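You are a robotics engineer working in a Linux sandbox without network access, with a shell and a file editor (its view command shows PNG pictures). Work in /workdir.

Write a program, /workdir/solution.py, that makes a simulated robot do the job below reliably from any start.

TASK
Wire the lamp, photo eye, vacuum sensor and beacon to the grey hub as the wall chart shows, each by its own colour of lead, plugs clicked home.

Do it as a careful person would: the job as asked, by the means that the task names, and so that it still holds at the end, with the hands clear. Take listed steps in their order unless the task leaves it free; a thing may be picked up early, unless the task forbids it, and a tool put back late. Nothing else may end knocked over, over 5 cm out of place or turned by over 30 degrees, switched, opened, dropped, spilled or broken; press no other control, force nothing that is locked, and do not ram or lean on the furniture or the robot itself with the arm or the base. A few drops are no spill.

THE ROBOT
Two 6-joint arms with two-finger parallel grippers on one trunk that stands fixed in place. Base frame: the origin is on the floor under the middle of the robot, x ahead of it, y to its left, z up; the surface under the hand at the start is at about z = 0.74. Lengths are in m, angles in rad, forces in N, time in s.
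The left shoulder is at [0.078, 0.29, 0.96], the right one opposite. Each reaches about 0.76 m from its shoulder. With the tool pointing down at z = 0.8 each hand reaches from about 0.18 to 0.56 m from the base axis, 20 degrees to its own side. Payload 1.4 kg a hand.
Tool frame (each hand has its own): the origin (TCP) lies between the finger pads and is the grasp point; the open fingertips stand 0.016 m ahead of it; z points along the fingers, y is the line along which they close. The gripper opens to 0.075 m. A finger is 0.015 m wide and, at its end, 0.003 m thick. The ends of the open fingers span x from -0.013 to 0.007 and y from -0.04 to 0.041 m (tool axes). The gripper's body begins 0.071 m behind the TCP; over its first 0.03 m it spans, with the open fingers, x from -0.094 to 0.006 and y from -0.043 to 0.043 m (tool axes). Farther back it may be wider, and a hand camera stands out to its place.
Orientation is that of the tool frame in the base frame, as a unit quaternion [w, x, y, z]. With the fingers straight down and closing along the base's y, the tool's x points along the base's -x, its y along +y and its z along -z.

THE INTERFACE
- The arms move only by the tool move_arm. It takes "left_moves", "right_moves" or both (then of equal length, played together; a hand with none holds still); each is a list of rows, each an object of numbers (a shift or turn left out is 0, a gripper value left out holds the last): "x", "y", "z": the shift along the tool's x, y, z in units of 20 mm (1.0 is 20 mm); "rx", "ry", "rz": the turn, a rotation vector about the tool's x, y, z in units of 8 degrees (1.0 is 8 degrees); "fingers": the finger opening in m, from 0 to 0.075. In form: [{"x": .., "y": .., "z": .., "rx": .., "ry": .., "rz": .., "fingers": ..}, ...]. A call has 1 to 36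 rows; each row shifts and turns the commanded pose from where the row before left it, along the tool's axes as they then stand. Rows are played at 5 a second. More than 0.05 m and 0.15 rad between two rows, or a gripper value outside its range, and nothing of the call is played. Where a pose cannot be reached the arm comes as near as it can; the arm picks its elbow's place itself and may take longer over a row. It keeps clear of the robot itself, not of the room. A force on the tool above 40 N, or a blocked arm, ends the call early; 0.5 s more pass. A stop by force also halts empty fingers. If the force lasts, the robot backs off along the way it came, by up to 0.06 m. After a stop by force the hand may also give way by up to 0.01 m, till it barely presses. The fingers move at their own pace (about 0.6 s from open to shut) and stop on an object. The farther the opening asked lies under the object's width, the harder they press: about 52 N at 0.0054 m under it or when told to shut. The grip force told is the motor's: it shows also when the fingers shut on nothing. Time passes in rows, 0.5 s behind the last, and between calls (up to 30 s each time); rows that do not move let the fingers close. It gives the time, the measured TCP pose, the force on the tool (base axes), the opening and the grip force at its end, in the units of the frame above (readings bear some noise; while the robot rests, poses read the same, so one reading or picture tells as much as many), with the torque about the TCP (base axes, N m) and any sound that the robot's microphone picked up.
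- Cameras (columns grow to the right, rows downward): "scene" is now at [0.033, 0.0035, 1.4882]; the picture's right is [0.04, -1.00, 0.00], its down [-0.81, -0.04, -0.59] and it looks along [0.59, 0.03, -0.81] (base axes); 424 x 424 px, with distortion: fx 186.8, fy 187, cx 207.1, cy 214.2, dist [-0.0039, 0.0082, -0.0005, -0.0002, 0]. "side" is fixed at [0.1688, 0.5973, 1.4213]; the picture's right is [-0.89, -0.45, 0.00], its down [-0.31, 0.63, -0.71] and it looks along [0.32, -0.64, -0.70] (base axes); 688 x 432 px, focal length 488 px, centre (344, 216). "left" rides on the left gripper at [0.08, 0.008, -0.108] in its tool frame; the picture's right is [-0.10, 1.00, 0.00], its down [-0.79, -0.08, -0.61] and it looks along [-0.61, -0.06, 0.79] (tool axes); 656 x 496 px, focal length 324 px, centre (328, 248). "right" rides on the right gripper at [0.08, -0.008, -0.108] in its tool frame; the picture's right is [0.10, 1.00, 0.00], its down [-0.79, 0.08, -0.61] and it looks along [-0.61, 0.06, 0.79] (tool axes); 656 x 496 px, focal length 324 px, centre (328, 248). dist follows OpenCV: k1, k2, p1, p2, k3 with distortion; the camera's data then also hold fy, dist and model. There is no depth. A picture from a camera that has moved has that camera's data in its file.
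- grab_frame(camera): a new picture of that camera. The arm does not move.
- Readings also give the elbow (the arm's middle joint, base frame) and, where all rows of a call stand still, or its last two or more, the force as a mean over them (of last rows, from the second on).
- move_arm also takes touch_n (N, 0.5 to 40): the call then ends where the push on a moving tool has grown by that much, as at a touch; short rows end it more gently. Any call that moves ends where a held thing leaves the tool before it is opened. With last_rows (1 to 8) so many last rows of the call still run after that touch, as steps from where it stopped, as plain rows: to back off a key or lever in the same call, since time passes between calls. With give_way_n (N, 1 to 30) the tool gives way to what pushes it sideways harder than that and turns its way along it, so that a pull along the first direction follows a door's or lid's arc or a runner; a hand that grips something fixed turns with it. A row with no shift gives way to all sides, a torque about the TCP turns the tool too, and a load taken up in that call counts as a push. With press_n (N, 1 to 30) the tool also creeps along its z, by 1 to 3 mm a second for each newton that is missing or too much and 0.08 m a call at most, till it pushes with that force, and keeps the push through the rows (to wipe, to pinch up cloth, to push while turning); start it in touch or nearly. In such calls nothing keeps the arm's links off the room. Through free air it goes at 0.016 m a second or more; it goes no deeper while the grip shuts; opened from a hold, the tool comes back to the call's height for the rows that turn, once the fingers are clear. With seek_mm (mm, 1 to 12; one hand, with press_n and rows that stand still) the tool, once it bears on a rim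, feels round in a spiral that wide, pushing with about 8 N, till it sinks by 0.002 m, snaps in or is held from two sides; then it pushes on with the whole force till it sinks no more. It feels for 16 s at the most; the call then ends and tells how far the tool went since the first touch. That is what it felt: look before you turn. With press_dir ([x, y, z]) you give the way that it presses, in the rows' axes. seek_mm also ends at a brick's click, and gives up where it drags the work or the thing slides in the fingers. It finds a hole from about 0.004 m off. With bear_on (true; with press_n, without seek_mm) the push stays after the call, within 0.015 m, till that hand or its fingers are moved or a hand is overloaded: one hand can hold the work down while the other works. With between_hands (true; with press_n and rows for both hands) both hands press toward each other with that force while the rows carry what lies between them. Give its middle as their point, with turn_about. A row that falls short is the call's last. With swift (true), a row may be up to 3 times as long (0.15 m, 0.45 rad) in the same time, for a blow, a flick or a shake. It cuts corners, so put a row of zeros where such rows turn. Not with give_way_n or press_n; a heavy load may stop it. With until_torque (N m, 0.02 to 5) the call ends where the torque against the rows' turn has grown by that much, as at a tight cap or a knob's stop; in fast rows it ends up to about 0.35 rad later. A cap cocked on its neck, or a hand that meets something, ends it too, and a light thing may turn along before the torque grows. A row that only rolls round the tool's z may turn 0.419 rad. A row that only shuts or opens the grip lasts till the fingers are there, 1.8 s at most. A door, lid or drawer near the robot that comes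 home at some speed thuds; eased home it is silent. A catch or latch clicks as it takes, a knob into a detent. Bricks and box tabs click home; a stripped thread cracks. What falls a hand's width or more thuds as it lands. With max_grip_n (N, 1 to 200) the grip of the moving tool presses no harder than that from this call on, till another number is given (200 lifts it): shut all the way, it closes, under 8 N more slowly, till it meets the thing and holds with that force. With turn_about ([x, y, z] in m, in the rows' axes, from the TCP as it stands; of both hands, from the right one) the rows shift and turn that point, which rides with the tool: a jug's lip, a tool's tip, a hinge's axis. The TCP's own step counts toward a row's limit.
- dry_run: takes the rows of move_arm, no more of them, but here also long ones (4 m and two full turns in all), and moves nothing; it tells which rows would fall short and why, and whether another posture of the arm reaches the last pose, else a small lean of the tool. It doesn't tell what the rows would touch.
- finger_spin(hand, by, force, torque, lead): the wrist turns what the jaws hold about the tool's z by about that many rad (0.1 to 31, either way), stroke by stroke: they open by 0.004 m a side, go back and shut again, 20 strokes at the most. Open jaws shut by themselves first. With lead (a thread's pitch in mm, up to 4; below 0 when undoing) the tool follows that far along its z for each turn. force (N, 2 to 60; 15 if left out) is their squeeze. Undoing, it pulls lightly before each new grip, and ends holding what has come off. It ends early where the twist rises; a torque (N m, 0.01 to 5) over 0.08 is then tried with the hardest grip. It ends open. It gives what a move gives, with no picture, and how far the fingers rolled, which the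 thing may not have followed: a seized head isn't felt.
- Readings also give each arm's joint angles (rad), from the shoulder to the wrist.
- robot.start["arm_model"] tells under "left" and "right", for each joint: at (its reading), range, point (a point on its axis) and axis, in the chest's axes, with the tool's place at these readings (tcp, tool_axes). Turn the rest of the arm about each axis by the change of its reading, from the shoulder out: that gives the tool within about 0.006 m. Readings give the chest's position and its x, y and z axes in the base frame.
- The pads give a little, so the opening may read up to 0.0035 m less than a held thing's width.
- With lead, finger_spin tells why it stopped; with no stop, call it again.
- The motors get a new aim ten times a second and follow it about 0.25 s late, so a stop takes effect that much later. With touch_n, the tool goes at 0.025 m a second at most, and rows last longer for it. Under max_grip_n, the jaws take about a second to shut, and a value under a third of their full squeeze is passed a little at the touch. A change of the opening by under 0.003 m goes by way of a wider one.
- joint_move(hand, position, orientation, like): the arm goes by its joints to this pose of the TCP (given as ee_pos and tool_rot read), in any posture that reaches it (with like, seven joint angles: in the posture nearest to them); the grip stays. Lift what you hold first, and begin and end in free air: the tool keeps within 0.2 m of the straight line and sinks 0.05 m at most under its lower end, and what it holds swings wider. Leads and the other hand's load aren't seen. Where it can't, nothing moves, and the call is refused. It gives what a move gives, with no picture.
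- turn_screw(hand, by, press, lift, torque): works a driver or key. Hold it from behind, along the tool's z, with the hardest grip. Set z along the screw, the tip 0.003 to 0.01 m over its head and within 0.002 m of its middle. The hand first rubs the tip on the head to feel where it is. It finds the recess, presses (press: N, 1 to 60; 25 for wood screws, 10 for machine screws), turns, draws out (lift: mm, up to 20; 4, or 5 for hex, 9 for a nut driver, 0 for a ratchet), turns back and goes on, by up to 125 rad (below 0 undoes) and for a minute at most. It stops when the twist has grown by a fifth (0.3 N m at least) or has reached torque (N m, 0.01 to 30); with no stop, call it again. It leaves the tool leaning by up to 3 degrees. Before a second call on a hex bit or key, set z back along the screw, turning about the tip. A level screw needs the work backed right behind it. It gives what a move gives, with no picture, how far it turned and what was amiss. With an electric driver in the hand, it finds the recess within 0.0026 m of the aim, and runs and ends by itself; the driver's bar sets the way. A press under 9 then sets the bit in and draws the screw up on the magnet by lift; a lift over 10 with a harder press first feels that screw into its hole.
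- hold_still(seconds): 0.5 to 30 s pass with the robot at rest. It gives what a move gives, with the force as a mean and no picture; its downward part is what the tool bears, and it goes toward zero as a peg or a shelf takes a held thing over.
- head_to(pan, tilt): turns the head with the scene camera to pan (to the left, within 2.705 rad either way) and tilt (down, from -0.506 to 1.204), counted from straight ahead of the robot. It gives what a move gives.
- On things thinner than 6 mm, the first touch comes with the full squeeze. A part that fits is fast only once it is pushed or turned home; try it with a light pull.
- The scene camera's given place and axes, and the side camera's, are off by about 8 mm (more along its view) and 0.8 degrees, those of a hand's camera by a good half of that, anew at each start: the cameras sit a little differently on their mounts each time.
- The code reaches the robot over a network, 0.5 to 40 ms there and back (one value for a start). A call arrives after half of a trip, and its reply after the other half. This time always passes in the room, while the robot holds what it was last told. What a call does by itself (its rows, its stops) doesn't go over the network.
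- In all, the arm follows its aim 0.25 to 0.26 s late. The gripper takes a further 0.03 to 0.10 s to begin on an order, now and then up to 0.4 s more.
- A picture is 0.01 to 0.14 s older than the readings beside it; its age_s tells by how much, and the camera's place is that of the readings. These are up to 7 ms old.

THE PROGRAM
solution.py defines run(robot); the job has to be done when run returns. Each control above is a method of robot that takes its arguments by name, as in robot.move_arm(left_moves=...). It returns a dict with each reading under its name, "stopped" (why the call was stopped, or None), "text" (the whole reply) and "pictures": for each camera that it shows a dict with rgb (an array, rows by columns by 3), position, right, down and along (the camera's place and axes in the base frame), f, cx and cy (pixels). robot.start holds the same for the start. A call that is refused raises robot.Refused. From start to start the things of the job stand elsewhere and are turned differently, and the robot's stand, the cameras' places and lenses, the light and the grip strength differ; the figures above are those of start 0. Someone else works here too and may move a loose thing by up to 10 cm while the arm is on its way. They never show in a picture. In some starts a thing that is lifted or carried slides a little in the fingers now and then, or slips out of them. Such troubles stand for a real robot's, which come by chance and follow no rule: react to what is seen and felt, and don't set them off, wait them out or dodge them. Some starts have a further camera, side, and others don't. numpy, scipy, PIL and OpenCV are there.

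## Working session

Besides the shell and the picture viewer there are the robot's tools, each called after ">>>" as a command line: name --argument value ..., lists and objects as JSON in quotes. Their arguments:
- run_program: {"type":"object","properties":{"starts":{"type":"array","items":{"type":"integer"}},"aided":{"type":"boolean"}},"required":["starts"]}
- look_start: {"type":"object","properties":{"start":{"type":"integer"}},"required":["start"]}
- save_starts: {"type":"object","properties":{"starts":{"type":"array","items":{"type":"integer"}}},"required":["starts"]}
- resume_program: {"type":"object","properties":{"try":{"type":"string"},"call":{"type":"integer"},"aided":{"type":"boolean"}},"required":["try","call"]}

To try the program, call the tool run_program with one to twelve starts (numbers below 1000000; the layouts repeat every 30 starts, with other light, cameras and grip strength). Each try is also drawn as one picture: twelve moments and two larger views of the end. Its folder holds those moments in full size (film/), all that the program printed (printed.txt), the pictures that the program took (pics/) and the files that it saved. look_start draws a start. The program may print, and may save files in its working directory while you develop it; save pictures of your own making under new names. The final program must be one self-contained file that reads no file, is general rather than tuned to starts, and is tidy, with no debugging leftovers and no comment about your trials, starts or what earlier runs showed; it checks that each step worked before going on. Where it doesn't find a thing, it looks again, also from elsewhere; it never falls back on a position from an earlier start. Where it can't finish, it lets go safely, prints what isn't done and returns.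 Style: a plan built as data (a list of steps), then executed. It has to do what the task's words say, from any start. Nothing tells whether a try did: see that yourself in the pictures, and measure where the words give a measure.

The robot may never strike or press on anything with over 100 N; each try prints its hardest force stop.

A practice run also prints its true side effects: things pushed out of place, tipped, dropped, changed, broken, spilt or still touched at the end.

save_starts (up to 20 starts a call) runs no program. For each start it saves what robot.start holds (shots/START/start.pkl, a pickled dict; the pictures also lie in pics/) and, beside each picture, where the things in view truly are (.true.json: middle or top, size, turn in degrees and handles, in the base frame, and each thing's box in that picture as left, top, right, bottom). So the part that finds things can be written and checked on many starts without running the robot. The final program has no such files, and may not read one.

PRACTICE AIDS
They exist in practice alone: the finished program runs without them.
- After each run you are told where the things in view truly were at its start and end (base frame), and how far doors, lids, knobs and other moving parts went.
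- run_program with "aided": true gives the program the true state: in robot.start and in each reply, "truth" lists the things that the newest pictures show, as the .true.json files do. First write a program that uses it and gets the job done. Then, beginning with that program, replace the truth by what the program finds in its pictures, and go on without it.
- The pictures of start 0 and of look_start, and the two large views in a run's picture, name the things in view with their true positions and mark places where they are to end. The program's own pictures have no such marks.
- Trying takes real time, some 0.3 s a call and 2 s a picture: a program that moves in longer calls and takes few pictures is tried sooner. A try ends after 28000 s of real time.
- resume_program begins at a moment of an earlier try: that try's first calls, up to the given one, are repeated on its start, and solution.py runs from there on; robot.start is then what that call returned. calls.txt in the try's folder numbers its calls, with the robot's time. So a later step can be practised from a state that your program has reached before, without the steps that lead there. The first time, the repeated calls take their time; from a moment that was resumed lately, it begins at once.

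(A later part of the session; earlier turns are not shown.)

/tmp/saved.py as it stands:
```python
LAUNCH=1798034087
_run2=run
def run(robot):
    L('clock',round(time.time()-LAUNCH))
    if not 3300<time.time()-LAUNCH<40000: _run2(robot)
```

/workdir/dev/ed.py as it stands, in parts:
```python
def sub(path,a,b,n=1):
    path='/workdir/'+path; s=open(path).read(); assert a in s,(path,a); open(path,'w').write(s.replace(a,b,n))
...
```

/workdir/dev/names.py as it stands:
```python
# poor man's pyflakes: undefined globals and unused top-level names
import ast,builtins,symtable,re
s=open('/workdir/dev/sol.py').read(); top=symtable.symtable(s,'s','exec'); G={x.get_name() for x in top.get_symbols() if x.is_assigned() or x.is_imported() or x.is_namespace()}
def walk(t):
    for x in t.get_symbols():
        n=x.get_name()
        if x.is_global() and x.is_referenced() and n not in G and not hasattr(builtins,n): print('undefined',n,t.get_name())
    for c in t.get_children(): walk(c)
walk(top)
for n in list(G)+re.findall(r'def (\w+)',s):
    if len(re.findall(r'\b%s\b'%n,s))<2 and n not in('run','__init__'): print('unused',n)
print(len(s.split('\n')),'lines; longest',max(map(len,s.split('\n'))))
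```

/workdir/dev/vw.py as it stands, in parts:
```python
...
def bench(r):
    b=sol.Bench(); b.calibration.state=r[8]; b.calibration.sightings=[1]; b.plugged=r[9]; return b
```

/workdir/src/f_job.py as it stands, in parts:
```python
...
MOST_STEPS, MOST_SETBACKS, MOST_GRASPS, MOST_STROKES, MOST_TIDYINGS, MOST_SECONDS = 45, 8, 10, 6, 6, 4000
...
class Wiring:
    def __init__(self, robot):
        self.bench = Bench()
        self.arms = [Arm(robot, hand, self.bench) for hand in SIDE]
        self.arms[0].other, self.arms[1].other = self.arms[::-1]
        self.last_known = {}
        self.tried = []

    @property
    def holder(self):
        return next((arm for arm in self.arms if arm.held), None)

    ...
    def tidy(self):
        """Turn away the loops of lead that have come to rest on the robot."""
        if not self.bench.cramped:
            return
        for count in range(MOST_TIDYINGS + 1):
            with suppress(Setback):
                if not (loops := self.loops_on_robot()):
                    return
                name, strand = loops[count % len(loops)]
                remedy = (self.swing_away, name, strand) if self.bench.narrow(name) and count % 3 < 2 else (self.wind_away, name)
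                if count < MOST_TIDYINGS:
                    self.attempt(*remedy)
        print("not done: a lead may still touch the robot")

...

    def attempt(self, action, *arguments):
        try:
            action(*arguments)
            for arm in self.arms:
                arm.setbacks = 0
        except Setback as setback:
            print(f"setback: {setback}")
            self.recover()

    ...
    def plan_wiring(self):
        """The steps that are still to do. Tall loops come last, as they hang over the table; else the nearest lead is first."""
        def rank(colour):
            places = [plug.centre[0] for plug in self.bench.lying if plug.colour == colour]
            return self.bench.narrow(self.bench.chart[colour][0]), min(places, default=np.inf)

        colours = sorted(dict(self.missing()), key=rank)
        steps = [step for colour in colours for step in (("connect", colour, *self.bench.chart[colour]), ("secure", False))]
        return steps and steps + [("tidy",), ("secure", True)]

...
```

```bash
cd /workdir; cat > dev/e.py <<'EOF'
from ed import *
sub('src/f_job.py','''        self.tried = []

    @property
    def holder''','''        self.tried = []
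        self.disturbed = False

    @property
    def holder''')
sub('src/f_job.py','''        """Turn away the loops of lead that have come to rest on the robot."""
        if not self.bench.cramped:
            return
        for count in range(MOST_TIDYINGS + 1):
            with''','''        """Turn away the loops of lead that have come to rest on the robot since they were last looked at."""
        if not (self.bench.cramped and self.disturbed):
            return
        for count in range(MOST_TIDYINGS + 1):
            self.disturbed = False
            with''')
sub('src/f_job.py','''    def attempt(self, action, *arguments):
        try:''','''    def attempt(self, action, *arguments):
        self.disturbed = True
        try:''')
sub('src/f_job.py','''[("tidy",), ("secure", True)]''','''[("tidy",), ("secure", True), ("tidy",), ("secure", False)]''')
EOF
cd dev; python3 e.py; cd ..; cat dev/build.sh dev/batch.sh; dev/build.sh; python3 dev/names.py; cd dev; python3 smoke.py; cd ..; cat src/a_core.py
```

```text
#!/bin/bash
cd /workdir; cat src/[a-y]_*.py > dev/sol.py
if [ "$1" = final ]; then cp dev/sol.py solution.py; elif [ -n "$1" ]; then cat dev/sol.py "$@" > solution.py; fi
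#!/bin/bash
cd /workdir; cat > /tmp/saved.py <<EOT
LAUNCH=$(date +%s)
_run2=run
def run(robot):
    L('clock',round(time.time()-LAUNCH))
    if not 3300<time.time()-LAUNCH<40000: _run2(robot)
EOT
dev/build.sh dev/hook.py /tmp/saved.py; python3 dev/names.py; date
2062 lines; longest 130
 4 red    p0 x 0.269 0l>lamp   a -1  97>  69 c 70 | 1r>X2     a -1 151> 270 c256 S 201| apex  -4 z  -2 near  -7 gap  51 n126 the plug has turned in the fingers; [6]
"""Wire the lamp, photo eye, vacuum sensor and beacon to the hub as the wall chart shows.

The plugs lie flat and the sockets face up. So one hand picks a plug up by its front end,
the other takes it from behind and pushes it into its socket until it clicks.
"""
import itertools
import re
from collections import Counter
from contextlib import suppress
from dataclasses import dataclass, field

import cv2
import numpy as np
from scipy import ndimage
from scipy.spatial.transform import Rotation

UP = np.array([0.0, 0.0, 1.0])
TABLE = 0.74
COLOURS = ("red", "yellow", "green", "blue")

# A plug is measured along its axis from the middle of its coloured body toward the pin.
BODY_RADIUS, BODY_HALF, PIN_END, PIN_LENGTH = 0.0069, 0.0112, 0.0288, 0.008
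SEATED, PLUG_TOP = PIN_END - PIN_LENGTH, 0.048 * UP
RING_RADIUS = 0.0085


class Setback(Exception):
    """A step did not work out and may be tried again."""


class OutOfReach(Setback):
    """The arm has gone only as far as it can."""


# ---------------------------------------------------------------- geometry

def norm(v):
    return np.linalg.norm(v, axis=-1)


def unit(v):
    return v / np.maximum(norm(v), 1e-12)[..., None]


def dot(a, b):
    return (a * b).sum(-1)


def turn(vector):
    return Rotation.from_rotvec(vector).as_matrix()


def rotvec(matrix):
    return Rotation.from_matrix(matrix).as_rotvec()


def apply(R, v):
    return (R @ np.asarray(v)[..., None])[..., 0]


def heading(angle):
    return np.stack([np.cos(angle), np.sin(angle), 0 * angle], -1)


def grid(*axes):
    return [a.ravel() for a in np.meshgrid(*axes, indexing="ij")]


def thinned(points, spacing):
    return points[np.unique(np.round(points[:, :2] / spacing), axis=0, return_index=True)[1]]


def segment_distance(points, a, b):
    along = np.clip(dot(points - a, b - a) / dot(b - a, b - a), 0, 1)
    return norm(points - a - along[..., None] * (b - a))


def box_distance(points, low, high):
    out = np.maximum(np.subtract(low, points), points - high)
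    return norm(np.maximum(out, 0)) + np.minimum(out.max(-1), 0)


# ---------------------------------------------------------------- kinematics

SIDE = {"left": -1, "right": 1}
JOINT_LOW = np.array([-2.583, -1.536, 0.30, -1.536, 0.035, -2.059])
JOINT_HIGH = np.array([3.019, 2.059, 3.054, 1.536, 3.107, 2.059])
UPPER_ARM, FOREARM, WRIST_LINK = 0.264, 0.2523, 0.0739
ELBOW_ZERO, WRIST_ZERO = 1.811, 0.2404
WRIST = np.array([-0.0443, 0.0, -0.1664])
PAD = np.array([-0.0005, 0.0, 0.0105])
OPEN = 0.075
FINGERS_DOWN = np.diag([-1.0, 1.0, -1.0])


def arm_base(hand):
    return np.array([0.06, -0.3 * SIDE[hand], 0.96])


def inverse(hand, p, R):
    """Joint angles for tool poses."""
    side = SIDE[hand]
    wrist = p + R @ WRIST - arm_base(hand)
    azimuth = np.arctan2(wrist[..., 1], wrist[..., 0])
    out, x, z = heading(azimuth), R[..., 0], R[..., 2]
    pitch = np.arctan2(-z[..., 2], dot(z, out))
    swing = np.arcsin(np.clip(dot(z, np.cross(UP, out)), -1, 1))
    r = dot(wrist, out) - 0.02 - WRIST_LINK * np.cos(pitch)
    h = wrist[..., 2] + WRIST_LINK * np.sin(pitch)
    d, rise = np.hypot(r, h), np.arctan2(h, r)
    upper, lower = (np.arccos(np.clip((a * a + d * d - b * b) / (2 * a * d), -1, 1))
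                    for a, b in ((UPPER_ARM, FOREARM), (FOREARM, UPPER_ARM)))
    shoulder = np.pi / 2 - rise - upper
    level = -out * np.sin(pitch)[..., None] - UP * np.cos(pitch)[..., None]
    roll = np.arctan2(dot(np.cross(level, x), z), dot(level, x))
    return np.stack([side * azimuth, shoulder, lower - rise - shoulder + ELBOW_ZERO,
                     pitch - lower + rise - WRIST_ZERO, np.pi / 2 - side * swing, side * roll], -1)


def chain(hand, q):
    """Tool position and axes, and a point on each joint's axis with that axis."""
    side = SIDE[hand]
    out = heading(side * q[..., 0])
    across = np.cross(UP, out)
    _, q2, q3, q4, q5, q6 = np.moveaxis(q[..., None], -2, 0)

    def ray(dip):
        return out * np.cos(dip) - UP * np.sin(dip)

    slope = q2 + q3 - ELBOW_ZERO
    pitch, swing, roll = slope + q4 + WRIST_ZERO, side * (np.pi / 2 - q5), side * q6
    base = arm_base(hand) + 0 * out
    shoulder = base + 0.02 * out
    elbow = shoulder + UPPER_ARM * ray(q2 - np.pi / 2)
    cuff = elbow + FOREARM * ray(slope)
    wrist = cuff + WRIST_LINK * ray(pitch)
    z = ray(pitch) * np.cos(swing) + across * np.sin(swing)
    level = ray(pitch + np.pi / 2)
    x = level * np.cos(roll) + np.cross(z, level) * np.sin(roll)
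    R = np.stack([x, np.cross(z, x), z], -1)
    points = np.stack([base, shoulder, elbow, cuff, wrist, wrist], -2)
    axes = np.stack([side * UP + 0 * out, across, across, across, side * level, side * z], -2)
    return wrist - R @ WRIST, R, points, axes


def forward(hand, q):
    return chain(hand, q)[:2]


def joint_margin(q):
    return np.minimum(q - JOINT_LOW, JOINT_HIGH - q).min(-1)


def gravity_torque(hand, q):
    p, R, points, axes = chain(hand, q)
    _, shoulder, elbow, cuff, wrist, _ = np.moveaxis(points, -2, 0)
    masses = (((shoulder + elbow) / 2, 1.0, 1), (elbow, 0.4, 1), ((elbow + cuff) / 2, 0.7, 2),
              (cuff, 0.3, 2), (wrist, 0.4, 3), (p + R @ [-0.035, 0, -0.1], 0.9, 5))
    return sum(dot(np.cross(place[..., None, :] - points, -9.81 * mass * UP), axes) * (np.arange(6) <= link)
               for place, mass, link in masses)


# Balls (x, y, z, radius in the tool frame) that fill one finger and the rest of the hand.
FINGER_BALLS = np.array([
    [2, 1.3, 13, 3.5], [-4, 1.3, 13, 3.5], [2, 2, 6, 4], [-9, 2, 6, 4], [1, 3, -3, 5], [-16, 3, -2, 5],
    [-1, 4, -14, 7], [-23, 4, -12, 7], [-3, 8, -30, 10], [-20, 8, -30, 10], [-34, 6, -26, 8],
    [-6, 11, -50, 14], [-28, 11, -50, 14], [-48, 9, -42, 11], [-68, 11, -54, 12]]) / 1000
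HAND_BALLS = np.array(
    [[x, y, -86, 21] for x in (-78, -44, -10) for y in (-28, 0, 28)]
    + [[-44, 0, -125, 36], [15, 0, -128, 14], [40, 0, -128, 14], [62, 0, -128, 14], [88, 0, -118, 28]]) / 1000
ARM_RADII = [0.06, 0.05, 0.045, 0.045, 0.045, 0.052, 0.04, 0.04]
BALL_RADII = np.r_[FINGER_BALLS[:, 3], FINGER_BALLS[:, 3], HAND_BALLS[:, 3], ARM_RADII]


def hand_balls(width):
    finger = FINGER_BALLS[:, :3] + [0, width / 2, 0]
    return np.vstack([finger, finger * [1, -1, 1], HAND_BALLS[:, :3]])


def arm_balls(hand, q, width):
    p, R, points, axes = chain(hand, q)
    elbow, cuff, wrist = np.moveaxis(points[..., 2:5, :], -2, 0)
    links = [elbow + (cuff - elbow) * t for t in np.linspace(0, 1, 6)]
    links += [wrist, wrist - 0.045 * SIDE[hand] * axes[..., 4, :]]
    return np.concatenate([p[..., None, :] + hand_balls(width) @ np.swapaxes(R, -1, -2), np.stack(links, -2)], -2)


def gaps_between(mine, theirs):
    """The gap between each ball of one arm and the other arm."""
    squares = dot(mine, mine)[..., None] + dot(theirs, theirs)[..., None, :] - 2 * mine @ np.swapaxes(theirs, -1, -2)
    return (np.sqrt(abs(squares)) - BALL_RADII).min(-1) - BALL_RADII


def grasp_axes(axis, closing, angle):
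    """Tool axes that close along `closing`, with `axis` turned by `angle` from z toward x."""
    angle = np.asarray(angle)[..., None]
    third = np.cross(closing, axis)
    z = axis * np.cos(angle) - third * np.sin(angle)
    return np.stack([np.cross(closing, z), closing + 0 * z, z], -1)
```

```bash
cd /workdir; sed -n '1,282p;322,380p' src/b_vision.py
```

```text
# ---------------------------------------------------------------- pictures

# Hue, its tolerance and the least saturation of each lead, on OpenCV's scales.
HUES = {"red": (2, 8, 115), "yellow": (24, 6, 145), "green": (66, 14, 75), "blue": (110, 8, 105)}
FINGER_OUTLINE = np.array([[7.9, 20.8, -49.6], [6.2, 7.1, -12.3], [5.6, 2.55, 16.25], [4.7, 0.1, 15.75],
                           [-5.5, 0.1, 15.9], [-17.8, 0.05, 1.8], [-43.7, 1.7, -27.4]]) / 1000
FINGER_ROOT = np.array([[6, 1, -12], [8, 24, -70], [8, 3, -70], [-80, 2, -50], [-80, 20, -70]]) / 1000
PLUG_PROFILE = np.array([[-0.035, 0.002], [-0.0231, 0.002], [-0.023, 0.0028], [-BODY_HALF - 1e-4, 0.0044],
                         [-BODY_HALF, BODY_RADIUS], [BODY_HALF, BODY_RADIUS]]).T
# Outline samples: place along the plug, share of the way round to its limb, and rim (front 1, rear -1, none 0).
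PLUG_SAMPLES = np.array(
    [(s, side, 0) for side in (1, -1) for s in np.r_[np.linspace(-0.009, 0.009, 7), np.linspace(-0.021, -0.014, 4)]]
    + [(rim * BODY_HALF, share, rim) for rim in (1, -1) for share in np.linspace(-0.85, 0.85, 11)]).T
CIRCLE = heading(np.arange(36) * np.pi / 18)
LYING_SPREADS = ([0.005, 0.005, 0.002], [0.3, 0.3, 0.03])


@dataclass
class Plug:
    colour: str
    centre: np.ndarray
    axis: np.ndarray

    def moved(self, p, R):
        return Plug(self.colour, p + R @ self.centre, R @ self.axis)

    def seen_from(self, p, R):
        return self.moved(-R.T @ p, R.T)


def nominal_mount(hand):
    side = SIDE[hand]
    axes = [[0.0975 * side, -0.7868, -0.6094], [0.9952, 0.0773 * side, 0.0597 * side], [0, -0.6124, 0.7906]]
    return np.array([0.0798, -0.008 * side, -0.108]), turn(rotvec(axes))


def picture_axes(picture):
    return turn(rotvec(np.transpose([picture["right"], picture["down"], picture["along"]])))


class View:
    """A hand camera's picture, with its place and axes; the grey gripper in it sets the white balance."""

    def __init__(self, picture, place, axes):
        rgb = np.asarray(picture["rgb"], np.float32)
        grey = rgb[-len(rgb) // 9:, rgb.shape[1] // 3:-rgb.shape[1] // 3].mean((0, 1)) + 1
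        self.rgb = np.ascontiguousarray(np.minimum(rgb * np.clip(grey.mean() / grey, 0.85, 1.2), 255), np.uint8)
        self.focal, self.middle = picture["f"], np.array([picture["cx"], picture["cy"]]) - 0.5
        self.place, self.axes = place, axes
        self.free = np.ones(self.rgb.shape[:2], np.uint8)
        self.tool = None
        r, g, b = np.moveaxis(self.rgb.astype(np.float32), 2, 0)
        self.shade = {"dark": -(r + g + b) / 3, "white": np.minimum(r, np.minimum(g, 1.2 * b)), "red": r - 1.25 * g,
                      "yellow": np.minimum(r, g) - 1.35 * b, "green": g - np.maximum(r, b), "blue": b - 1.1 * g}
        hsv = cv2.cvtColor(cv2.GaussianBlur(self.rgb, (0, 0), 0.8), cv2.COLOR_RGB2HSV)
        hue, saturation, value = np.moveaxis(hsv.astype(np.int16), 2, 0)
        self.mask = {}
        for colour, (middle, reach, least) in HUES.items():
            tint = saturation * ((abs((hue - middle + 90) % 180 - 90) < reach) & (value > 25))
            over_gleams = cv2.morphologyEx(np.uint8(tint > least), cv2.MORPH_CLOSE, np.ones((9, 9)))
            self.mask[colour] = over_gleams & (tint > 0.6 * least)

    def project(self, points):
        local = (points - self.place) @ self.axes
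        return local[..., :2] / np.maximum(local[..., 2:], 1e-3) * self.focal + self.middle

    def ray(self, pixels):
        flat = (pixels - self.middle) / self.focal
        return unit(np.concatenate([flat, np.ones_like(flat[..., :1])], -1) @ self.axes.T)

    def on_level(self, pixels, z):
        ray = self.ray(pixels)
        return self.place + ray * (z - self.place[2]) / np.minimum(ray[..., 2:], -1e-3)

    def scale(self, points):
        """Pixels to the metre at these points."""
        return self.focal / np.maximum((points - self.place) @ self.axes[:, 2], 1e-3)

    def shows(self, points):
        return sample(self.free, self.project(points), 0) > 0

    def hide(self, corners):
        hull = cv2.convexHull(np.round(self.project(corners)).astype(np.int32))
        cv2.fillConvexPoly(self.free, hull, 0)
        cv2.polylines(self.free, [hull], True, 0, 3)

    def hide_hand(self, p, R, width):
        self.tool = (p, R)
        tip = np.vstack([FINGER_OUTLINE[1:6], FINGER_ROOT[:1]])
        root = np.vstack([FINGER_OUTLINE[[0, 1, 5, 6]], FINGER_ROOT])
        for part, side in itertools.product((tip, root), (1, -1)):
            self.hide(p + (part + [0, width / 2, 0]) * [1, side, 1] @ R.T)
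        self.hide(p + np.transpose(grid([0.008, -0.09], [-0.052, 0.052], [-0.056, -0.1])) @ R.T)

    def normals(self, points, tangents):
        pixels = self.project(points)
        step = unit(self.project(points + 1e-4 * tangents) - pixels)
        return pixels, step[..., ::-1] * [-1, 1]


def sample(image, pixels, order=1):
    flat = pixels.reshape(-1, 2)
    return ndimage.map_coordinates(image, [flat[:, 1], flat[:, 0]], np.float32, order).reshape(pixels.shape[:-1])


def find_edges(image, pixels, normals, reach):
    """The steepest fall of the image along each normal, and its strength."""
    steps = np.arange(-reach - 1, reach + 1.01, 0.5)
    values = sample(image, pixels[:, None] + normals[:, None] * steps[:, None])
    fall = -ndimage.gaussian_filter1d(values, 1.6, axis=1, order=1, mode="nearest")
    best = fall[:, 1:-1].argmax(1) + 1
    before, peak, after = (fall[np.arange(len(best)), best + k] for k in (-1, 0, 1))
    shift = steps[best] + 0.5 * np.clip(0.5 * (before - after) / (before - 2 * peak + after - 1e-6), -1, 1)
    return pixels + normals * shift[:, None], peak * ((peak >= before) & (peak >= after))


def refine(misfit, x, rounds):
    """Robust least squares; the last len(x) misfits are the prior."""
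    for _ in range(rounds):
        r = misfit(x)
        J = np.stack([(misfit(x + step) - r) / 1e-6 for step in 1e-6 * np.eye(len(x))], 1)
        weights = np.r_[1 / (1 + r[:-len(x)] ** 2 / 4), np.ones(len(x))]
        x = x - np.linalg.solve(J.T @ (J * weights[:, None]), J.T @ (r * weights))
    return x


def finger_edges(width):
    points, tangents = [], []
    for side in (1, -1):
        corners = (FINGER_OUTLINE + [0, width / 2, 0]) * [1, side, 1]
        for a, b, count in zip(corners, corners[1:], (10, 8, 2, 5, 4, 8)):
            points += list(np.linspace(a, b, count + 2)[1:-1])
            tangents += [side * unit(b - a)] * count
    return np.array(points), np.array(tangents)


def fit_mount(hand, shots):
    """Where the camera sits on the hand, from pictures of the fingers, and the share of outline that fits."""
    place, axes = nominal_mount(hand)
    views = [(View(picture, place, axes), *finger_edges(width)) for picture, width in shots]
    x, spread = np.zeros(6), np.repeat([0.0045, 0.005], 3)

    def mount(x):
        for view, _, _ in views:
            view.place, view.axes = place + x[:3], turn(x[3:]) @ axes

    def misfit(x):
        mount(x)
        return np.concatenate([dot(view.project(points) - edges, normals) * 10 / reach
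                               for view, points, edges, normals in found] + [x / spread])

    for reach in (40, 25, 15, 8, 4, 3):
        mount(x)
        found = []
        for view, points, tangents in views:
            pixels, normals = view.normals(points, tangents)
            edges, strength = find_edges(view.shade["dark"], pixels, normals, reach)
            found.append((view, points, edges, normals * (strength > 2)[:, None]))
        x = refine(misfit, x, 4)
    rest = misfit(x)[:-6]
    return (place + x[:3], turn(x[3:]) @ axes), np.mean((abs(rest) < 2) & (rest != 0))


def ring_spots(view):
    """Pixels where a bright disc has a dark hole in its middle."""
    spots = []
    for level in range(60, 230, 12):
        bright = (view.shade["white"] > level).astype(np.uint8)
        contours, tree = cv2.findContours(bright, cv2.RETR_CCOMP, cv2.CHAIN_APPROX_NONE)
        for index, hole in enumerate(contours):
            parent = tree[0, index, 3]
            if parent < 0 or len(hole) < 8 or not 20 < len(contours[parent]) < 250:
                continue
            middle, size, _ = cv2.fitEllipse(contours[parent])
            area = cv2.contourArea(contours[parent])
            if (abs(area - np.pi * size[0] * size[1] / 4) < 0.04 * area
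                    and norm(hole[:, 0].mean(0) - middle) < 0.08 * max(size)
                    and 0.06 * area < cv2.contourArea(hole) < 0.4 * area
                    and all(norm(spot - middle) > 4 for spot in spots)):
                spots.append(np.array(middle))
    return np.reshape(spots, (-1, 2))


def find_ring(view, guess, span, share=0.55):
    """The middle of a socket's white ring within `span` of the guess, or None unless this share of its rim shows."""
    if view.shows(guess + RING_RADIUS * CIRCLE).mean() < 0.5 or unit(view.place - guess)[2] < 0.35:
        return None
    white = view.shade["white"]
    steps = np.arange(-span, span + 1e-4, 0.001)
    tries = guess + np.transpose(grid(steps, steps, [0]))
    inner, outer = (sample(white, view.project(tries[:, None] + (RING_RADIUS + d) * CIRCLE)) for d in (-0.001, 0.001))
    start = centre = tries[np.tanh(5 * (inner - outer) / (inner + outer + 10)).mean(1).argmax()]

    def misfit(x):
        return np.r_[4 * dot(view.project(x + RING_RADIUS * CIRCLE) - edges, normals)[good], (x - start) / 0.006]

    for reach in (3, 2):
        pixels, normals = view.normals(centre + RING_RADIUS * CIRCLE, np.cross(UP, CIRCLE))
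        edges, strength = find_edges(white, pixels, normals, reach)
        good = (strength > max(2, 0.3 * np.median(strength))) & (sample(view.free, edges, 0) > 0)
        centre = refine(misfit, centre, 3)
    if (abs(misfit(centre)[:-3]) < 2).sum() < share * len(CIRCLE) or norm(centre - start) > 0.07 * norm(view.place - start):
        return None
    return view.on_level(view.project(centre), guess[2])


def plug_outline(view, centre, axis):
    """Pixels on the outline of the coloured part of plugs, with their outward normals."""
    along, share, rim = PLUG_SAMPLES
    centre, axis = centre[..., None, :], axis[..., None, :]
    ahead = dot(view.place - centre, axis)
    toward = view.place - centre - axis * ahead[..., None]
    limb = np.arccos(BODY_RADIUS / np.maximum(norm(toward), BODY_RADIUS))
    angle = np.where((rim < 0) & (ahead < -BODY_HALF), np.pi + share * (np.pi - limb), share * limb)[..., None]
    radial = np.cos(angle) * unit(toward) + np.sin(angle) * np.cross(axis, unit(toward))
    points = centre + along[:, None] * axis + np.interp(along, *PLUG_PROFILE)[:, None] * radial
    pixels, normals = view.normals(points, np.where(rim[:, None] == 0, axis, np.cross(axis, radial)))
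    outward = view.project(points + 1e-4 * np.where(rim[:, None] == 0, radial, rim[:, None] * axis)) - pixels
    return pixels, normals * np.sign(dot(normals, outward))[..., None]


def plug_covers(view, centre, axis, pixels):
    depths = norm(centre - view.place) + np.linspace(-0.035, 0.035, 71)
    points = view.place - centre + view.ray(pixels)[:, None] * depths[:, None]
    along = points @ axis
    return (dot(points, points) - along ** 2 < np.interp(along, *PLUG_PROFILE, left=0, right=0) ** 2).any(1)


def plug_scores(view, colour, centres, axes, slack):
    """How much of each outline has the lead's colour just inside it and not just outside."""
    pixels, normals = plug_outline(view, centres, axes)
    step = normals * slack * view.scale(centres)[..., None, None]
    inside, outside = sample(view.mask[colour], pixels - step), sample(view.mask[colour], pixels + step)
    return np.where(sample(view.free, pixels - step, 0) > 0, inside - outside, 0.4).mean(-1)


def fit_plug(view, start, prior, frame, place_spread, axis_spread):
    """Fit the outline, from `start`, with the spreads of `prior` given along the frame's axes.

    Gives the plug and the share of its visible outline that fits.
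    """
    spread = np.r_[place_spread, axis_spread]

    def pose(x):
        return prior.centre + frame @ x[:3], unit(prior.axis + frame @ x[3:])

    def misfit(x):
        return np.r_[dot(plug_outline(view, *pose(x))[0] - edges, normals)[good] * 4 / reach, x / spread]

    x = np.r_[(start.centre - prior.centre) @ frame, (start.axis - prior.axis) @ frame]
    for reach in (5, 3, 2):
        pixels, normals = plug_outline(view, *pose(x))
        edges, strength = find_edges(view.shade[prior.colour], pixels, normals, reach)
        visible = ~plug_covers(view, *pose(x), pixels + 1.5 * normals) & (sample(view.free, pixels - normals, 0) > 0)
        good = visible & (strength > 1.0)
        x = refine(misfit, x, 2)
    return Plug(prior.colour, *pose(x)), (abs(misfit(x)[:-6]) < 2).sum() / max(visible.sum(), 16)


def track_plug(view, expected, reach, swing, place_spread, axis_spread):
    """Find a plug near where it is expected, turned about the vertical by up to `swing`, and tell how well it fits."""
    steps = np.arange(-reach, reach + 1e-4, 0.001)
    shifts = np.transpose(grid(steps, steps, [0])) @ view.axes.T
    angles = np.arange(-swing, swing + 1e-4, 0.1)
    axes = turn(np.outer(angles, UP)) @ expected.axis
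    scores = np.array([plug_scores(view, expected.colour, expected.centre + shifts, axis, 0.0013) for axis in axes])
    k, j = np.unravel_index(np.argmax(scores - 8 * norm(shifts) - 0.2 * abs(angles)[:, None]), scores.shape)
    guess = Plug(expected.colour, expected.centre + shifts[j], axes[k])
    plug, share = fit_plug(view, guess, expected, np.eye(3), place_spread, axis_spread)
    return plug, share * (scores[k, j] > 0.2 and scores[k, j] + share > 0.95)


def find_offered(view, expected):
    """Find a plug in the other hand. Its distance is known better than its size in the picture tells it."""
    plug, share = track_plug(view, expected, 0.014, 0, [0.002] * 3, [0.012] * 3)
    sight = unit(plug.centre - view.place)
    farther = (plug.centre - expected.centre) @ sight
    return Plug(plug.colour, plug.centre + (np.clip(farther, -0.004, 0) - farther) * sight, plug.axis), share


def find_cable(view, colour):
    """Places on the table where a lead runs straight with nothing beside it, and its directions there."""
    mask = view.mask[colour] & view.free
    thickness = cv2.distanceTransform(mask, cv2.DIST_L2, 5)
    rows, columns = np.nonzero((thickness > 1) & (thickness >= cv2.dilate(thickness, None)))
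    places = thinned(view.on_level(np.c_[columns, rows], TABLE + 0.004), 0.008)
    places = places[unit(view.place - places)[:, 2] > 0.7]
    runs = places[:, None, None] + CIRCLE[:18, None] * np.linspace(-0.012, 0.012, 9)[:, None]
    depth = sample(thickness, view.project(runs)).min(-1)
    directions = CIRCLE[depth.argmax(1)]
    along, across = grid([-0.006, 0, 0.006], np.r_[-16:-5:2, 6:17:2] / 1000)
    flanks = places[:, None] + directions[:, None] * along[:, None] + np.cross(UP, directions)[:, None] * across[:, None]
    good = (depth.max(1) > 0.5) & (sample(sum(view.mask.values()), view.project(flanks), 0).mean(1) < 0.04)
    return places[good], directions[good]


def lettering(ink):
    """A word and its last letter, each cut to its bounds and blurred, as vectors of unit length."""
    _, parts, bounds, _ = cv2.connectedComponentsWithStats(np.uint8(ink > 0.55 * ink.max()), connectivity=4)
    left, _, width, height, area = bounds.T
    bold = (width > 5) & (area > 2.5 * height) & (area > 0.22 * width * height)
    letters = sorted(np.flatnonzero(bold & (height > 10) & (height < 0.85 * len(ink))), key=left.item)
    patterns = []
    for chosen in (letters, letters[-1:]):
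        x, y, across, down = cv2.boundingRect(np.uint8(np.isin(parts, chosen)))
        pattern = cv2.resize(np.float32(ink[y:y + down + 1, x:x + across + 1]), (96, 24), interpolation=cv2.INTER_AREA)
        patterns.append(cv2.GaussianBlur(pattern, (0, 0), 1.5).ravel() - pattern.mean())
    return unit(np.array(patterns))


def likeness(ink, word):
    """How much some writing looks like the word."""
    drawn = [cv2.putText(np.zeros((80, 400), np.uint8), word.upper(), (10, 60), font, 2, 255, 6)
             for font in (cv2.FONT_HERSHEY_SIMPLEX, cv2.FONT_HERSHEY_COMPLEX)]
    return np.mean([dot(lettering(pattern), lettering(ink)) for pattern in drawn])


def chart_labels(view, middle, colour):
    """The writing at the two ends of the wall chart's line of this colour, if all of it shows."""
    rise, left = np.mgrid[0.2:-0.2:-0.001, 0.3:-0.3:-0.001]
    wall = middle + np.stack([0 * left, left, rise], -1)
    tinted = np.uint8(sample(view.mask[colour], view.project(wall), 0))
    count, parts = cv2.connectedComponents(cv2.morphologyEx(tinted, cv2.MORPH_OPEN, np.ones((3, 21))))
    for line in (wall[parts == k] for k in range(1, count)):
        along = np.linalg.eigh(np.cov(line.T))[1][:, -1]
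        along, length = -along * np.sign(along[1]), np.ptp(line @ along)
        down = np.linspace(-0.11, 0.11, 38)[:, None, None] * np.cross([1, 0, 0], along)
        labels = [view.project(line.mean(0) + length * (down + np.arange(start, end, 0.006)[:, None] * along))
                  for start, end in ((-0.87, -0.53), (0.53, 1.29))]
        if 0.14 < length < 0.2 and abs(along[2]) < 0.15 and all(sample(view.free, label, 0).all() for label in labels):
            inks = [sample(view.shade["dark"], label) for label in labels]
            yield [np.maximum(ink - np.percentile(ink, 20), 0) for ink in inks]


def read_words(labels, words):
    """Tell which of the words each label is, from some pictures of each; None unless that is clear."""
    scores = [{word: np.mean([likeness(ink, word) for ink in inks]) for word in words} for inks in labels]
    readings = sorted((sum(map(dict.get, scores, order)), order) for order in itertools.permutations(words))
    return readings[-1][1] if readings[-1][0] > readings[-2][0] + 0.2 / min(map(len, labels)) else None
```

```bash
cd /workdir; rm -rf src_v14; cp -r src src_v14; dev/batch.sh; df -h /workdir | tail -1
```

```text
2062 lines; longest 130
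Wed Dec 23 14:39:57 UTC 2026
/dev/vda        252G   11G   72G  13% /
```

>>> run_program --starts '[360,361,362,363,364,365,366,367,368,369,370,371]'

```text
start 360: the program ran to its end; ended at 824 s after 583 calls; force stops 0; side effects: none; picture: runs/056_start360/film.png
truly, at the start (base frame, m): yellow lead middle [0.437, -0.152, 0.742]; yellow plug middle [0.427, -0.017, 0.747], turned -3.0 degrees; yellow plug middle [0.386, -0.027, 0.747], turned -89.0 degrees; red lead middle [0.425, 0.261, 0.742]; red plug middle [0.44, 0.127, 0.747], turned 157.0 degrees; red plug middle [0.399, 0.129, 0.747], turned 15.0 degrees; green lead middle [0.567, 0.21, 0.742]; green plug middle [0.526, 0.081, 0.747], turned 146.0 degrees; green plug middle [0.488, 0.1, 0.747], turned -4.0 degrees; blue lead middle [0.552, -0.124, 0.742]; blue plug middle [0.518, 0.007, 0.747], turned 11.0 degrees; blue plug middle [0.479, -0.01, 0.747], turned -145.0 degrees
truly, at the end (base frame, m): yellow lead middle [0.38, 0.186, 0.799]; yellow plug middle [0.325, 0.205, 0.796], turned -59.0 degrees; yellow plug middle [0.325, 0.095, 0.789], turned 119.0 degrees; red lead middle [0.347, 0.19, 0.8]; red plug middle [0.324, 0.046, 0.789], turned 95.0 degrees; red plug middle [0.325, 0.32, 0.796], turned -100.0 degrees; green lead middle [0.336, -0.159, 0.798]; green plug middle [0.325, -0.288, 0.786], turned 161.0 degrees; green plug middle [0.325, -0.006, 0.789], turned -103.0 degrees; blue lead middle [0.383, -0.147, 0.805]; blue plug middle [0.325, -0.17, 0.792], turned 112.0 degrees; blue plug middle [0.325, -0.055, 0.788], turned 102.0 degrees

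start 361: the program ran to its end; ended at 821 s after 611 calls; force stops 0; side effects: none; picture: runs/056_start361/film.png
truly, at the start (base frame, m): yellow lead middle [0.299, -0.244, 0.742]; yellow plug middle [0.337, -0.114, 0.747], turned -24.0 degrees; yellow plug middle [0.295, -0.109, 0.747], turned -109.0 degrees; red lead middle [0.343, 0.211, 0.742]; red plug middle [0.333, 0.076, 0.747], turned 134.0 degrees; red plug middle [0.292, 0.086, 0.747], turned 16.0 degrees; green lead middle [0.42, 0.247, 0.742]; green plug middle [0.43, 0.113, 0.747], turned 168.0 degrees; green plug middle [0.389, 0.116, 0.747], turned 17.0 degrees; blue lead middle [0.452, -0.166, 0.742]; blue plug middle [0.427, -0.033, 0.747], turned 7.0 degrees; blue plug middle [0.387, -0.047, 0.747], turned -149.0 degrees
truly, at the end (base frame, m): yellow lead middle [0.292, 0.081, 0.806]; yellow plug middle [0.225, 0.045, 0.788], turned 86.0 degrees; red lead middle [0.226, 0.14, 0.827]; red plug middle [0.224, -0.004, 0.789], turned 160.0 degrees; red plug middle [0.225, 0.27, 0.796], turned -78.0 degrees; green lead middle [0.229, -0.195, 0.793]; green plug middle [0.226, -0.338, 0.787], turned 121.0 degrees; green plug middle [0.224, -0.055, 0.789], turned -38.0 degrees; blue lead middle [0.276, -0.201, 0.799]; blue plug middle [0.225, -0.22, 0.793], turned 104.0 degrees; blue plug middle [0.225, -0.105, 0.789], turned -98.0 degrees

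start 362: the program ran to its end; ended at 938 s after 682 calls; force stops 0; side effects: none; picture: runs/056_start362/film.png
truly, at the start (base frame, m): yellow lead middle [0.433, -0.162, 0.742]; yellow plug middle [0.47, -0.036, 0.747], turned -23.0 degrees; yellow plug middle [0.43, -0.025, 0.747], turned -71.0 degrees; red lead middle [0.461, 0.236, 0.742]; red plug middle [0.48, 0.102, 0.747], turned 159.0 degrees; red plug middle [0.438, 0.103, 0.747], turned 16.0 degrees; green lead middle [0.626, 0.279, 0.742]; green plug middle [0.574, 0.155, 0.747], turned 141.0 degrees; green plug middle [0.538, 0.177, 0.747], turned -9.0 degrees; blue lead middle [0.591, -0.095, 0.742]; blue plug middle [0.627, 0.036, 0.747], turned -19.0 degrees; blue plug middle [0.585, 0.041, 0.747], turned -175.0 degrees
truly, at the end (base frame, m): yellow lead middle [0.298, 0.217, 0.846]; yellow plug middle [0.375, 0.255, 0.796], turned -160.0 degrees; yellow plug middle [0.374, 0.145, 0.788], turned 148.0 degrees; red lead middle [0.413, 0.25, 0.797]; red plug middle [0.375, 0.37, 0.796], turned -135.0 degrees; red plug middle [0.375, 0.095, 0.788], turned -175.0 degrees; green lead middle [0.388, -0.092, 0.801]; green plug middle [0.375, -0.238, 0.786], turned 99.0 degrees; green plug middle [0.375, 0.045, 0.788], turned -29.0 degrees; blue lead middle [0.374, -0.114, 0.816]; blue plug middle [0.375, -0.119, 0.792], turned 5.0 degrees; blue plug middle [0.375, -0.004, 0.788], turned 14.0 degrees

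start 363: the program ran to its end; ended at 803 s after 597 calls; force stops 0; side effects: none; picture: runs/056_start363/film.png
truly, at the start (base frame, m): yellow lead middle [0.354, -0.082, 0.744]; yellow plug middle [0.372, 0.052, 0.747], turned 177.0 degrees; yellow plug middle [0.332, 0.051, 0.747], turned 178.0 degrees; red lead middle [0.324, 0.323, 0.742]; red plug middle [0.358, 0.2, 0.747], turned -169.0 degrees; red plug middle [0.319, 0.185, 0.747], turned 30.0 degrees; green lead middle [0.511, 0.26, 0.742]; green plug middle [0.507, 0.125, 0.747], turned 162.0 degrees; green plug middle [0.466, 0.132, 0.747], turned 12.0 degrees; blue lead middle [0.373, -0.087, 0.744]; blue plug middle [0.451, 0.013, 0.747], turned -18.0 degrees; blue plug middle [0.42, 0.049, 0.747], turned -30.0 degrees
truly, at the end (base frame, m): yellow lead middle [0.344, 0.18, 0.804]; yellow plug middle [0.275, 0.255, 0.796], turned 20.0 degrees; yellow plug middle [0.275, 0.145, 0.788], turned 63.0 degrees; red lead middle [0.283, 0.228, 0.797]; red plug middle [0.275, 0.095, 0.788], turned -148.0 degrees; red plug middle [0.275, 0.37, 0.796], turned -106.0 degrees; green lead middle [0.291, -0.105, 0.797]; green plug middle [0.275, -0.238, 0.786], turned 113.0 degrees; green plug middle [0.274, 0.044, 0.789], turned -103.0 degrees; blue lead middle [0.344, -0.075, 0.805]; blue plug middle [0.275, -0.004, 0.789], turned 112.0 degrees; blue plug middle [0.275, -0.119, 0.793], turned -61.0 degrees

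start 364: the program ran to its end; ended at 844 s after 609 calls; force stops 0; side effects: none; picture: runs/056_start364/film.png
truly, at the start (base frame, m): yellow lead middle [0.377, -0.285, 0.742]; yellow plug middle [0.417, -0.166, 0.747], turned -39.0 degrees; yellow plug middle [0.379, -0.147, 0.747], turned -76.0 degrees; red lead middle [0.375, 0.241, 0.742]; red plug middle [0.411, 0.12, 0.747], turned -166.0 degrees; red plug middle [0.373, 0.103, 0.747], turned 33.0 degrees; green lead middle [0.466, 0.138, 0.742]; green plug middle [0.435, 0.007, 0.747], turned 151.0 degrees; green plug middle [0.397, 0.023, 0.747], turned -1.0 degrees; blue lead middle [0.498, -0.143, 0.742]; blue plug middle [0.565, -0.026, 0.747], turned -34.0 degrees; blue plug middle [0.526, -0.011, 0.747], turned 170.0 degrees
truly, at the end (base frame, m): yellow lead middle [0.321, 0.132, 0.816]; yellow plug middle [0.325, 0.045, 0.788], turned 110.0 degrees; yellow plug middle [0.325, 0.155, 0.796], turned 130.0 degrees; red lead middle [0.344, 0.131, 0.806]; red plug middle [0.324, -0.005, 0.788], turned 101.0 degrees; red plug middle [0.325, 0.27, 0.796], turned -126.0 degrees; green lead middle [0.345, -0.202, 0.797]; green plug middle [0.324, -0.338, 0.786], turned 103.0 degrees; green plug middle [0.326, -0.055, 0.789], turned -110.0 degrees; blue lead middle [0.391, -0.197, 0.8]; blue plug middle [0.325, -0.104, 0.789], turned 86.0 degrees; blue plug middle [0.325, -0.22, 0.792], turned 104.0 degrees

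start 365: the program ran to its end; ended at 1185 s after 853 calls; force stops 0; side effects: none; picture: runs/056_start365/film.png
truly, at the start (base frame, m): yellow lead middle [0.367, -0.25, 0.742]; yellow plug middle [0.378, -0.116, 0.747], turned -12.0 degrees; yellow plug middle [0.336, -0.119, 0.747], turned -98.0 degrees; red lead middle [0.415, 0.19, 0.742]; red plug middle [0.383, 0.058, 0.747], turned 124.0 degrees; red plug middle [0.344, 0.075, 0.747], turned 7.0 degrees; green lead middle [0.505, 0.237, 0.742]; green plug middle [0.476, 0.105, 0.747], turned 151.0 degrees; green plug middle [0.437, 0.12, 0.747], turned 0.0 degrees; blue lead middle [0.457, -0.161, 0.742]; blue plug middle [0.428, -0.029, 0.747], turned 9.0 degrees; blue plug middle [0.389, -0.044, 0.747], turned -148.0 degrees
truly, at the end (base frame, m): yellow lead middle [0.299, 0.111, 0.791]; yellow plug middle [0.275, 0.045, 0.788], turned -79.0 degrees; yellow plug middle [0.275, 0.155, 0.796], turned -4.0 degrees; red lead middle [0.29, 0.135, 0.799]; red plug middle [0.275, -0.005, 0.788], turned 174.0 degrees; red plug middle [0.275, 0.27, 0.796], turned -105.0 degrees; green lead middle [0.286, -0.205, 0.797]; green plug middle [0.275, -0.338, 0.786], turned 111.0 degrees; green plug middle [0.276, -0.055, 0.789], turned -108.0 degrees; blue lead middle [0.342, -0.187, 0.784]; blue plug middle [0.275, -0.22, 0.793], turned 112.0 degrees; blue plug middle [0.276, -0.105, 0.789], turned 103.0 degrees

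start 366: the program ran to its end; ended at 827 s after 632 calls; force stops 1, the hardest at 40 N; side effects: none; picture: runs/056_start366/film.png
truly, at the start (base frame, m): yellow lead middle [0.33, -0.115, 0.742]; yellow plug middle [0.369, 0.01, 0.747], turned -27.0 degrees; yellow plug middle [0.329, 0.023, 0.747], turned -64.0 degrees; red lead middle [0.399, 0.336, 0.745]; red plug middle [0.38, 0.212, 0.747], turned -23.0 degrees; red plug middle [0.337, 0.208, 0.747], turned -20.0 degrees; green lead middle [0.438, 0.355, 0.746]; green plug middle [0.502, 0.243, 0.747], turned 29.0 degrees; green plug middle [0.46, 0.222, 0.747], turned 13.0 degrees; blue lead middle [0.442, -0.081, 0.742]; blue plug middle [0.492, 0.045, 0.747], turned -25.0 degrees; blue plug middle [0.451, 0.054, 0.747], turned 178.0 degrees
truly, at the end (base frame, m): yellow lead middle [0.348, 0.224, 0.824]; yellow plug middle [0.275, 0.305, 0.796], turned 61.0 degrees; yellow plug middle [0.275, 0.195, 0.788], turned 62.0 degrees; red lead middle [0.271, 0.274, 0.821]; red plug middle [0.275, 0.144, 0.788], turned -173.0 degrees; red plug middle [0.275, 0.42, 0.796], turned -96.0 degrees; green lead middle [0.268, -0.016, 0.832]; green plug middle [0.275, -0.188, 0.786], turned 115.0 degrees; green plug middle [0.275, 0.095, 0.788], turned 168.0 degrees; blue lead middle [0.344, -0.044, 0.802]; blue plug middle [0.275, 0.044, 0.788], turned 70.0 degrees; blue plug middle [0.275, -0.07, 0.792], turned 128.0 degrees

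start 367: the program ran to its end; ended at 796 s after 584 calls; force stops 0; side effects: none; picture: runs/056_start367/film.png
truly, at the start (base frame, m): yellow lead middle [0.351, -0.171, 0.742]; yellow plug middle [0.373, -0.038, 0.747], turned -17.0 degrees; yellow plug middle [0.331, -0.038, 0.747], turned -102.0 degrees; red lead middle [0.326, 0.279, 0.742]; red plug middle [0.368, 0.162, 0.747], turned -160.0 degrees; red plug middle [0.331, 0.141, 0.747], turned 46.0 degrees; green lead middle [0.414, 0.305, 0.742]; green plug middle [0.454, 0.176, 0.747], turned -179.0 degrees; green plug middle [0.413, 0.17, 0.747], turned 31.0 degrees; blue lead middle [0.453, -0.131, 0.742]; blue plug middle [0.517, -0.012, 0.747], turned -32.0 degrees; blue plug middle [0.477, 0.002, 0.747], turned 172.0 degrees
truly, at the end (base frame, m): yellow lead middle [0.349, 0.121, 0.834]; yellow plug middle [0.275, 0.205, 0.796], turned 69.0 degrees; yellow plug middle [0.275, 0.095, 0.788], turned 110.0 degrees; red lead middle [0.293, 0.184, 0.804]; red plug middle [0.275, 0.045, 0.788], turned 97.0 degrees; red plug middle [0.275, 0.32, 0.796], turned -106.0 degrees; green lead middle [0.286, -0.16, 0.81]; green plug middle [0.275, -0.288, 0.786], turned 174.0 degrees; green plug middle [0.275, -0.005, 0.788], turned -100.0 degrees; blue lead middle [0.344, -0.148, 0.809]; blue plug middle [0.275, -0.055, 0.788], turned 76.0 degrees; blue plug middle [0.275, -0.17, 0.792], turned 104.0 degrees

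start 368: the program ran to its end; ended at 1046 s after 759 calls; force stops 0; side effects: none; picture: runs/056_start368/film.png
truly, at the start (base frame, m): yellow lead middle [0.414, -0.279, 0.742]; yellow plug middle [0.43, -0.145, 0.747], turned -14.0 degrees; yellow plug middle [0.388, -0.147, 0.747], turned -100.0 degrees; red lead middle [0.452, 0.164, 0.742]; red plug middle [0.43, 0.03, 0.747], turned 129.0 degrees; red plug middle [0.39, 0.044, 0.747], turned 11.0 degrees; green lead middle [0.515, 0.113, 0.742]; green plug middle [0.534, -0.02, 0.747], turned 172.0 degrees; green plug middle [0.493, -0.02, 0.747], turned 21.0 degrees; blue lead middle [0.513, -0.234, 0.742]; blue plug middle [0.54, -0.101, 0.747], turned -15.0 degrees; blue plug middle [0.498, -0.099, 0.747], turned -172.0 degrees
truly, at the end (base frame, m): yellow lead middle [0.399, 0.1, 0.801]; yellow plug middle [0.359, 0.071, 0.763], turned 128.0 degrees; yellow plug middle [0.325, 0.155, 0.796], turned -134.0 degrees; red lead middle [0.344, 0.134, 0.788]; red plug middle [0.325, -0.005, 0.788], turned 98.0 degrees; red plug middle [0.325, 0.27, 0.796], turned -104.0 degrees; green lead middle [0.351, -0.199, 0.786]; green plug middle [0.325, -0.338, 0.786], turned 111.0 degrees; green plug middle [0.324, -0.055, 0.788], turned -107.0 degrees; blue lead middle [0.377, -0.179, 0.788]; blue plug middle [0.325, -0.105, 0.788], turned -137.0 degrees; blue plug middle [0.325, -0.22, 0.792], turned 127.0 degrees

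start 369: the program ran to its end; ended at 787 s after 581 calls; force stops 0; side effects: none; picture: runs/056_start369/film.png
truly, at the start (base frame, m): yellow lead middle [0.387, -0.295, 0.742]; yellow plug middle [0.43, -0.169, 0.747], turned -23.0 degrees; yellow plug middle [0.389, -0.158, 0.747], turned -74.0 degrees; red lead middle [0.431, 0.236, 0.742]; red plug middle [0.422, 0.102, 0.747], turned 134.0 degrees; red plug middle [0.381, 0.111, 0.747], turned 17.0 degrees; green lead middle [0.51, 0.185, 0.742]; green plug middle [0.543, 0.054, 0.747], turned 178.0 degrees; green plug middle [0.501, 0.05, 0.747], turned 27.0 degrees; blue lead middle [0.587, -0.256, 0.742]; blue plug middle [0.552, -0.125, 0.747], turned 11.0 degrees; blue plug middle [0.513, -0.142, 0.747], turned -145.0 degrees
truly, at the end (base frame, m): yellow lead middle [0.4, 0.073, 0.855]; yellow plug middle [0.325, 0.045, 0.788], turned 108.0 degrees; yellow plug middle [0.325, 0.154, 0.797], turned 159.0 degrees; red lead middle [0.332, 0.13, 0.797]; red plug middle [0.324, -0.005, 0.789], turned 160.0 degrees; red plug middle [0.325, 0.27, 0.796], turned -109.0 degrees; green lead middle [0.342, -0.207, 0.808]; green plug middle [0.325, -0.338, 0.786], turned 102.0 degrees; green plug middle [0.326, -0.055, 0.788], turned -106.0 degrees; blue lead middle [0.389, -0.194, 0.806]; blue plug middle [0.325, -0.104, 0.788], turned 20.0 degrees; blue plug middle [0.325, -0.22, 0.792], turned 103.0 degrees

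start 370: the program ran to its end; ended at 924 s after 660 calls; force stops 1, the hardest at 40 N; side effects: none; picture: runs/056_start370/film.png
truly, at the start (base frame, m): yellow lead middle [0.517, -0.151, 0.742]; yellow plug middle [0.524, -0.016, 0.747], turned -163.0 degrees; yellow plug middle [0.483, -0.021, 0.747], turned -59.0 degrees; red lead middle [0.533, 0.307, 0.742]; red plug middle [0.524, 0.173, 0.747], turned 147.0 degrees; red plug middle [0.483, 0.182, 0.747], turned 5.0 degrees; green lead middle [0.68, 0.367, 0.742]; green plug middle [0.635, 0.24, 0.747], turned 144.0 degrees; green plug middle [0.598, 0.26, 0.747], turned -6.0 degrees; blue lead middle [0.59, -0.046, 0.742]; blue plug middle [0.66, 0.07, 0.747], turned -39.0 degrees; blue plug middle [0.621, 0.086, 0.747], turned 168.0 degrees
truly, at the end (base frame, m): yellow lead middle [0.345, 0.254, 0.826]; yellow plug middle [0.425, 0.305, 0.796], turned -66.0 degrees; yellow plug middle [0.425, 0.195, 0.788], turned -71.0 degrees; red lead middle [0.381, 0.283, 0.793]; red plug middle [0.425, 0.42, 0.796], turned 36.0 degrees; red plug middle [0.424, 0.145, 0.789], turned 170.0 degrees; green lead middle [0.384, -0.045, 0.788]; green plug middle [0.425, 0.095, 0.788], turned -114.0 degrees; green plug middle [0.425, -0.188, 0.786], turned 17.0 degrees; blue lead middle [0.366, 0.012, 0.795]; blue plug middle [0.424, -0.07, 0.793], turned -177.0 degrees; blue plug middle [0.425, 0.045, 0.788], turned -92.0 degrees

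start 371: the program ran to its end; ended at 1294 s after 983 calls; force stops 0; side effects: yellow lead is still touched; picture: runs/056_start371/film.png
truly, at the start (base frame, m): yellow lead middle [0.332, -0.144, 0.745]; yellow plug middle [0.307, -0.012, 0.747], turned 13.0 degrees; yellow plug middle [0.267, -0.032, 0.747], turned 50.0 degrees; red lead middle [0.348, 0.199, 0.744]; red plug middle [0.325, 0.068, 0.747], turned -15.0 degrees; red plug middle [0.289, 0.077, 0.747], turned -22.0 degrees; green lead middle [0.412, 0.319, 0.743]; green plug middle [0.437, 0.184, 0.747], turned 170.0 degrees; green plug middle [0.401, 0.188, 0.748], turned -22.0 degrees; blue lead middle [0.394, -0.042, 0.742]; blue plug middle [0.444, 0.083, 0.747], turned -43.0 degrees; blue plug middle [0.403, 0.094, 0.747], turned -157.0 degrees
truly, at the end (base frame, m): yellow lead middle [0.288, 0.085, 0.787]; yellow plug middle [0.226, 0.144, 0.79], turned -80.0 degrees; yellow plug middle [0.261, 0.167, 0.764], turned -146.0 degrees; red lead middle [0.238, 0.196, 0.822]; red plug middle [0.224, 0.095, 0.789], turned 68.0 degrees; red plug middle [0.225, 0.369, 0.797], turned -86.0 degrees; green lead middle [0.227, -0.056, 0.81]; green plug middle [0.225, 0.045, 0.788], turned -61.0 degrees; green plug middle [0.225, -0.237, 0.787], turned -18.0 degrees; blue lead middle [0.3, -0.087, 0.8]; blue plug middle [0.225, -0.005, 0.788], turned 63.0 degrees; blue plug middle [0.225, -0.12, 0.792], turned 103.0 degrees
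```

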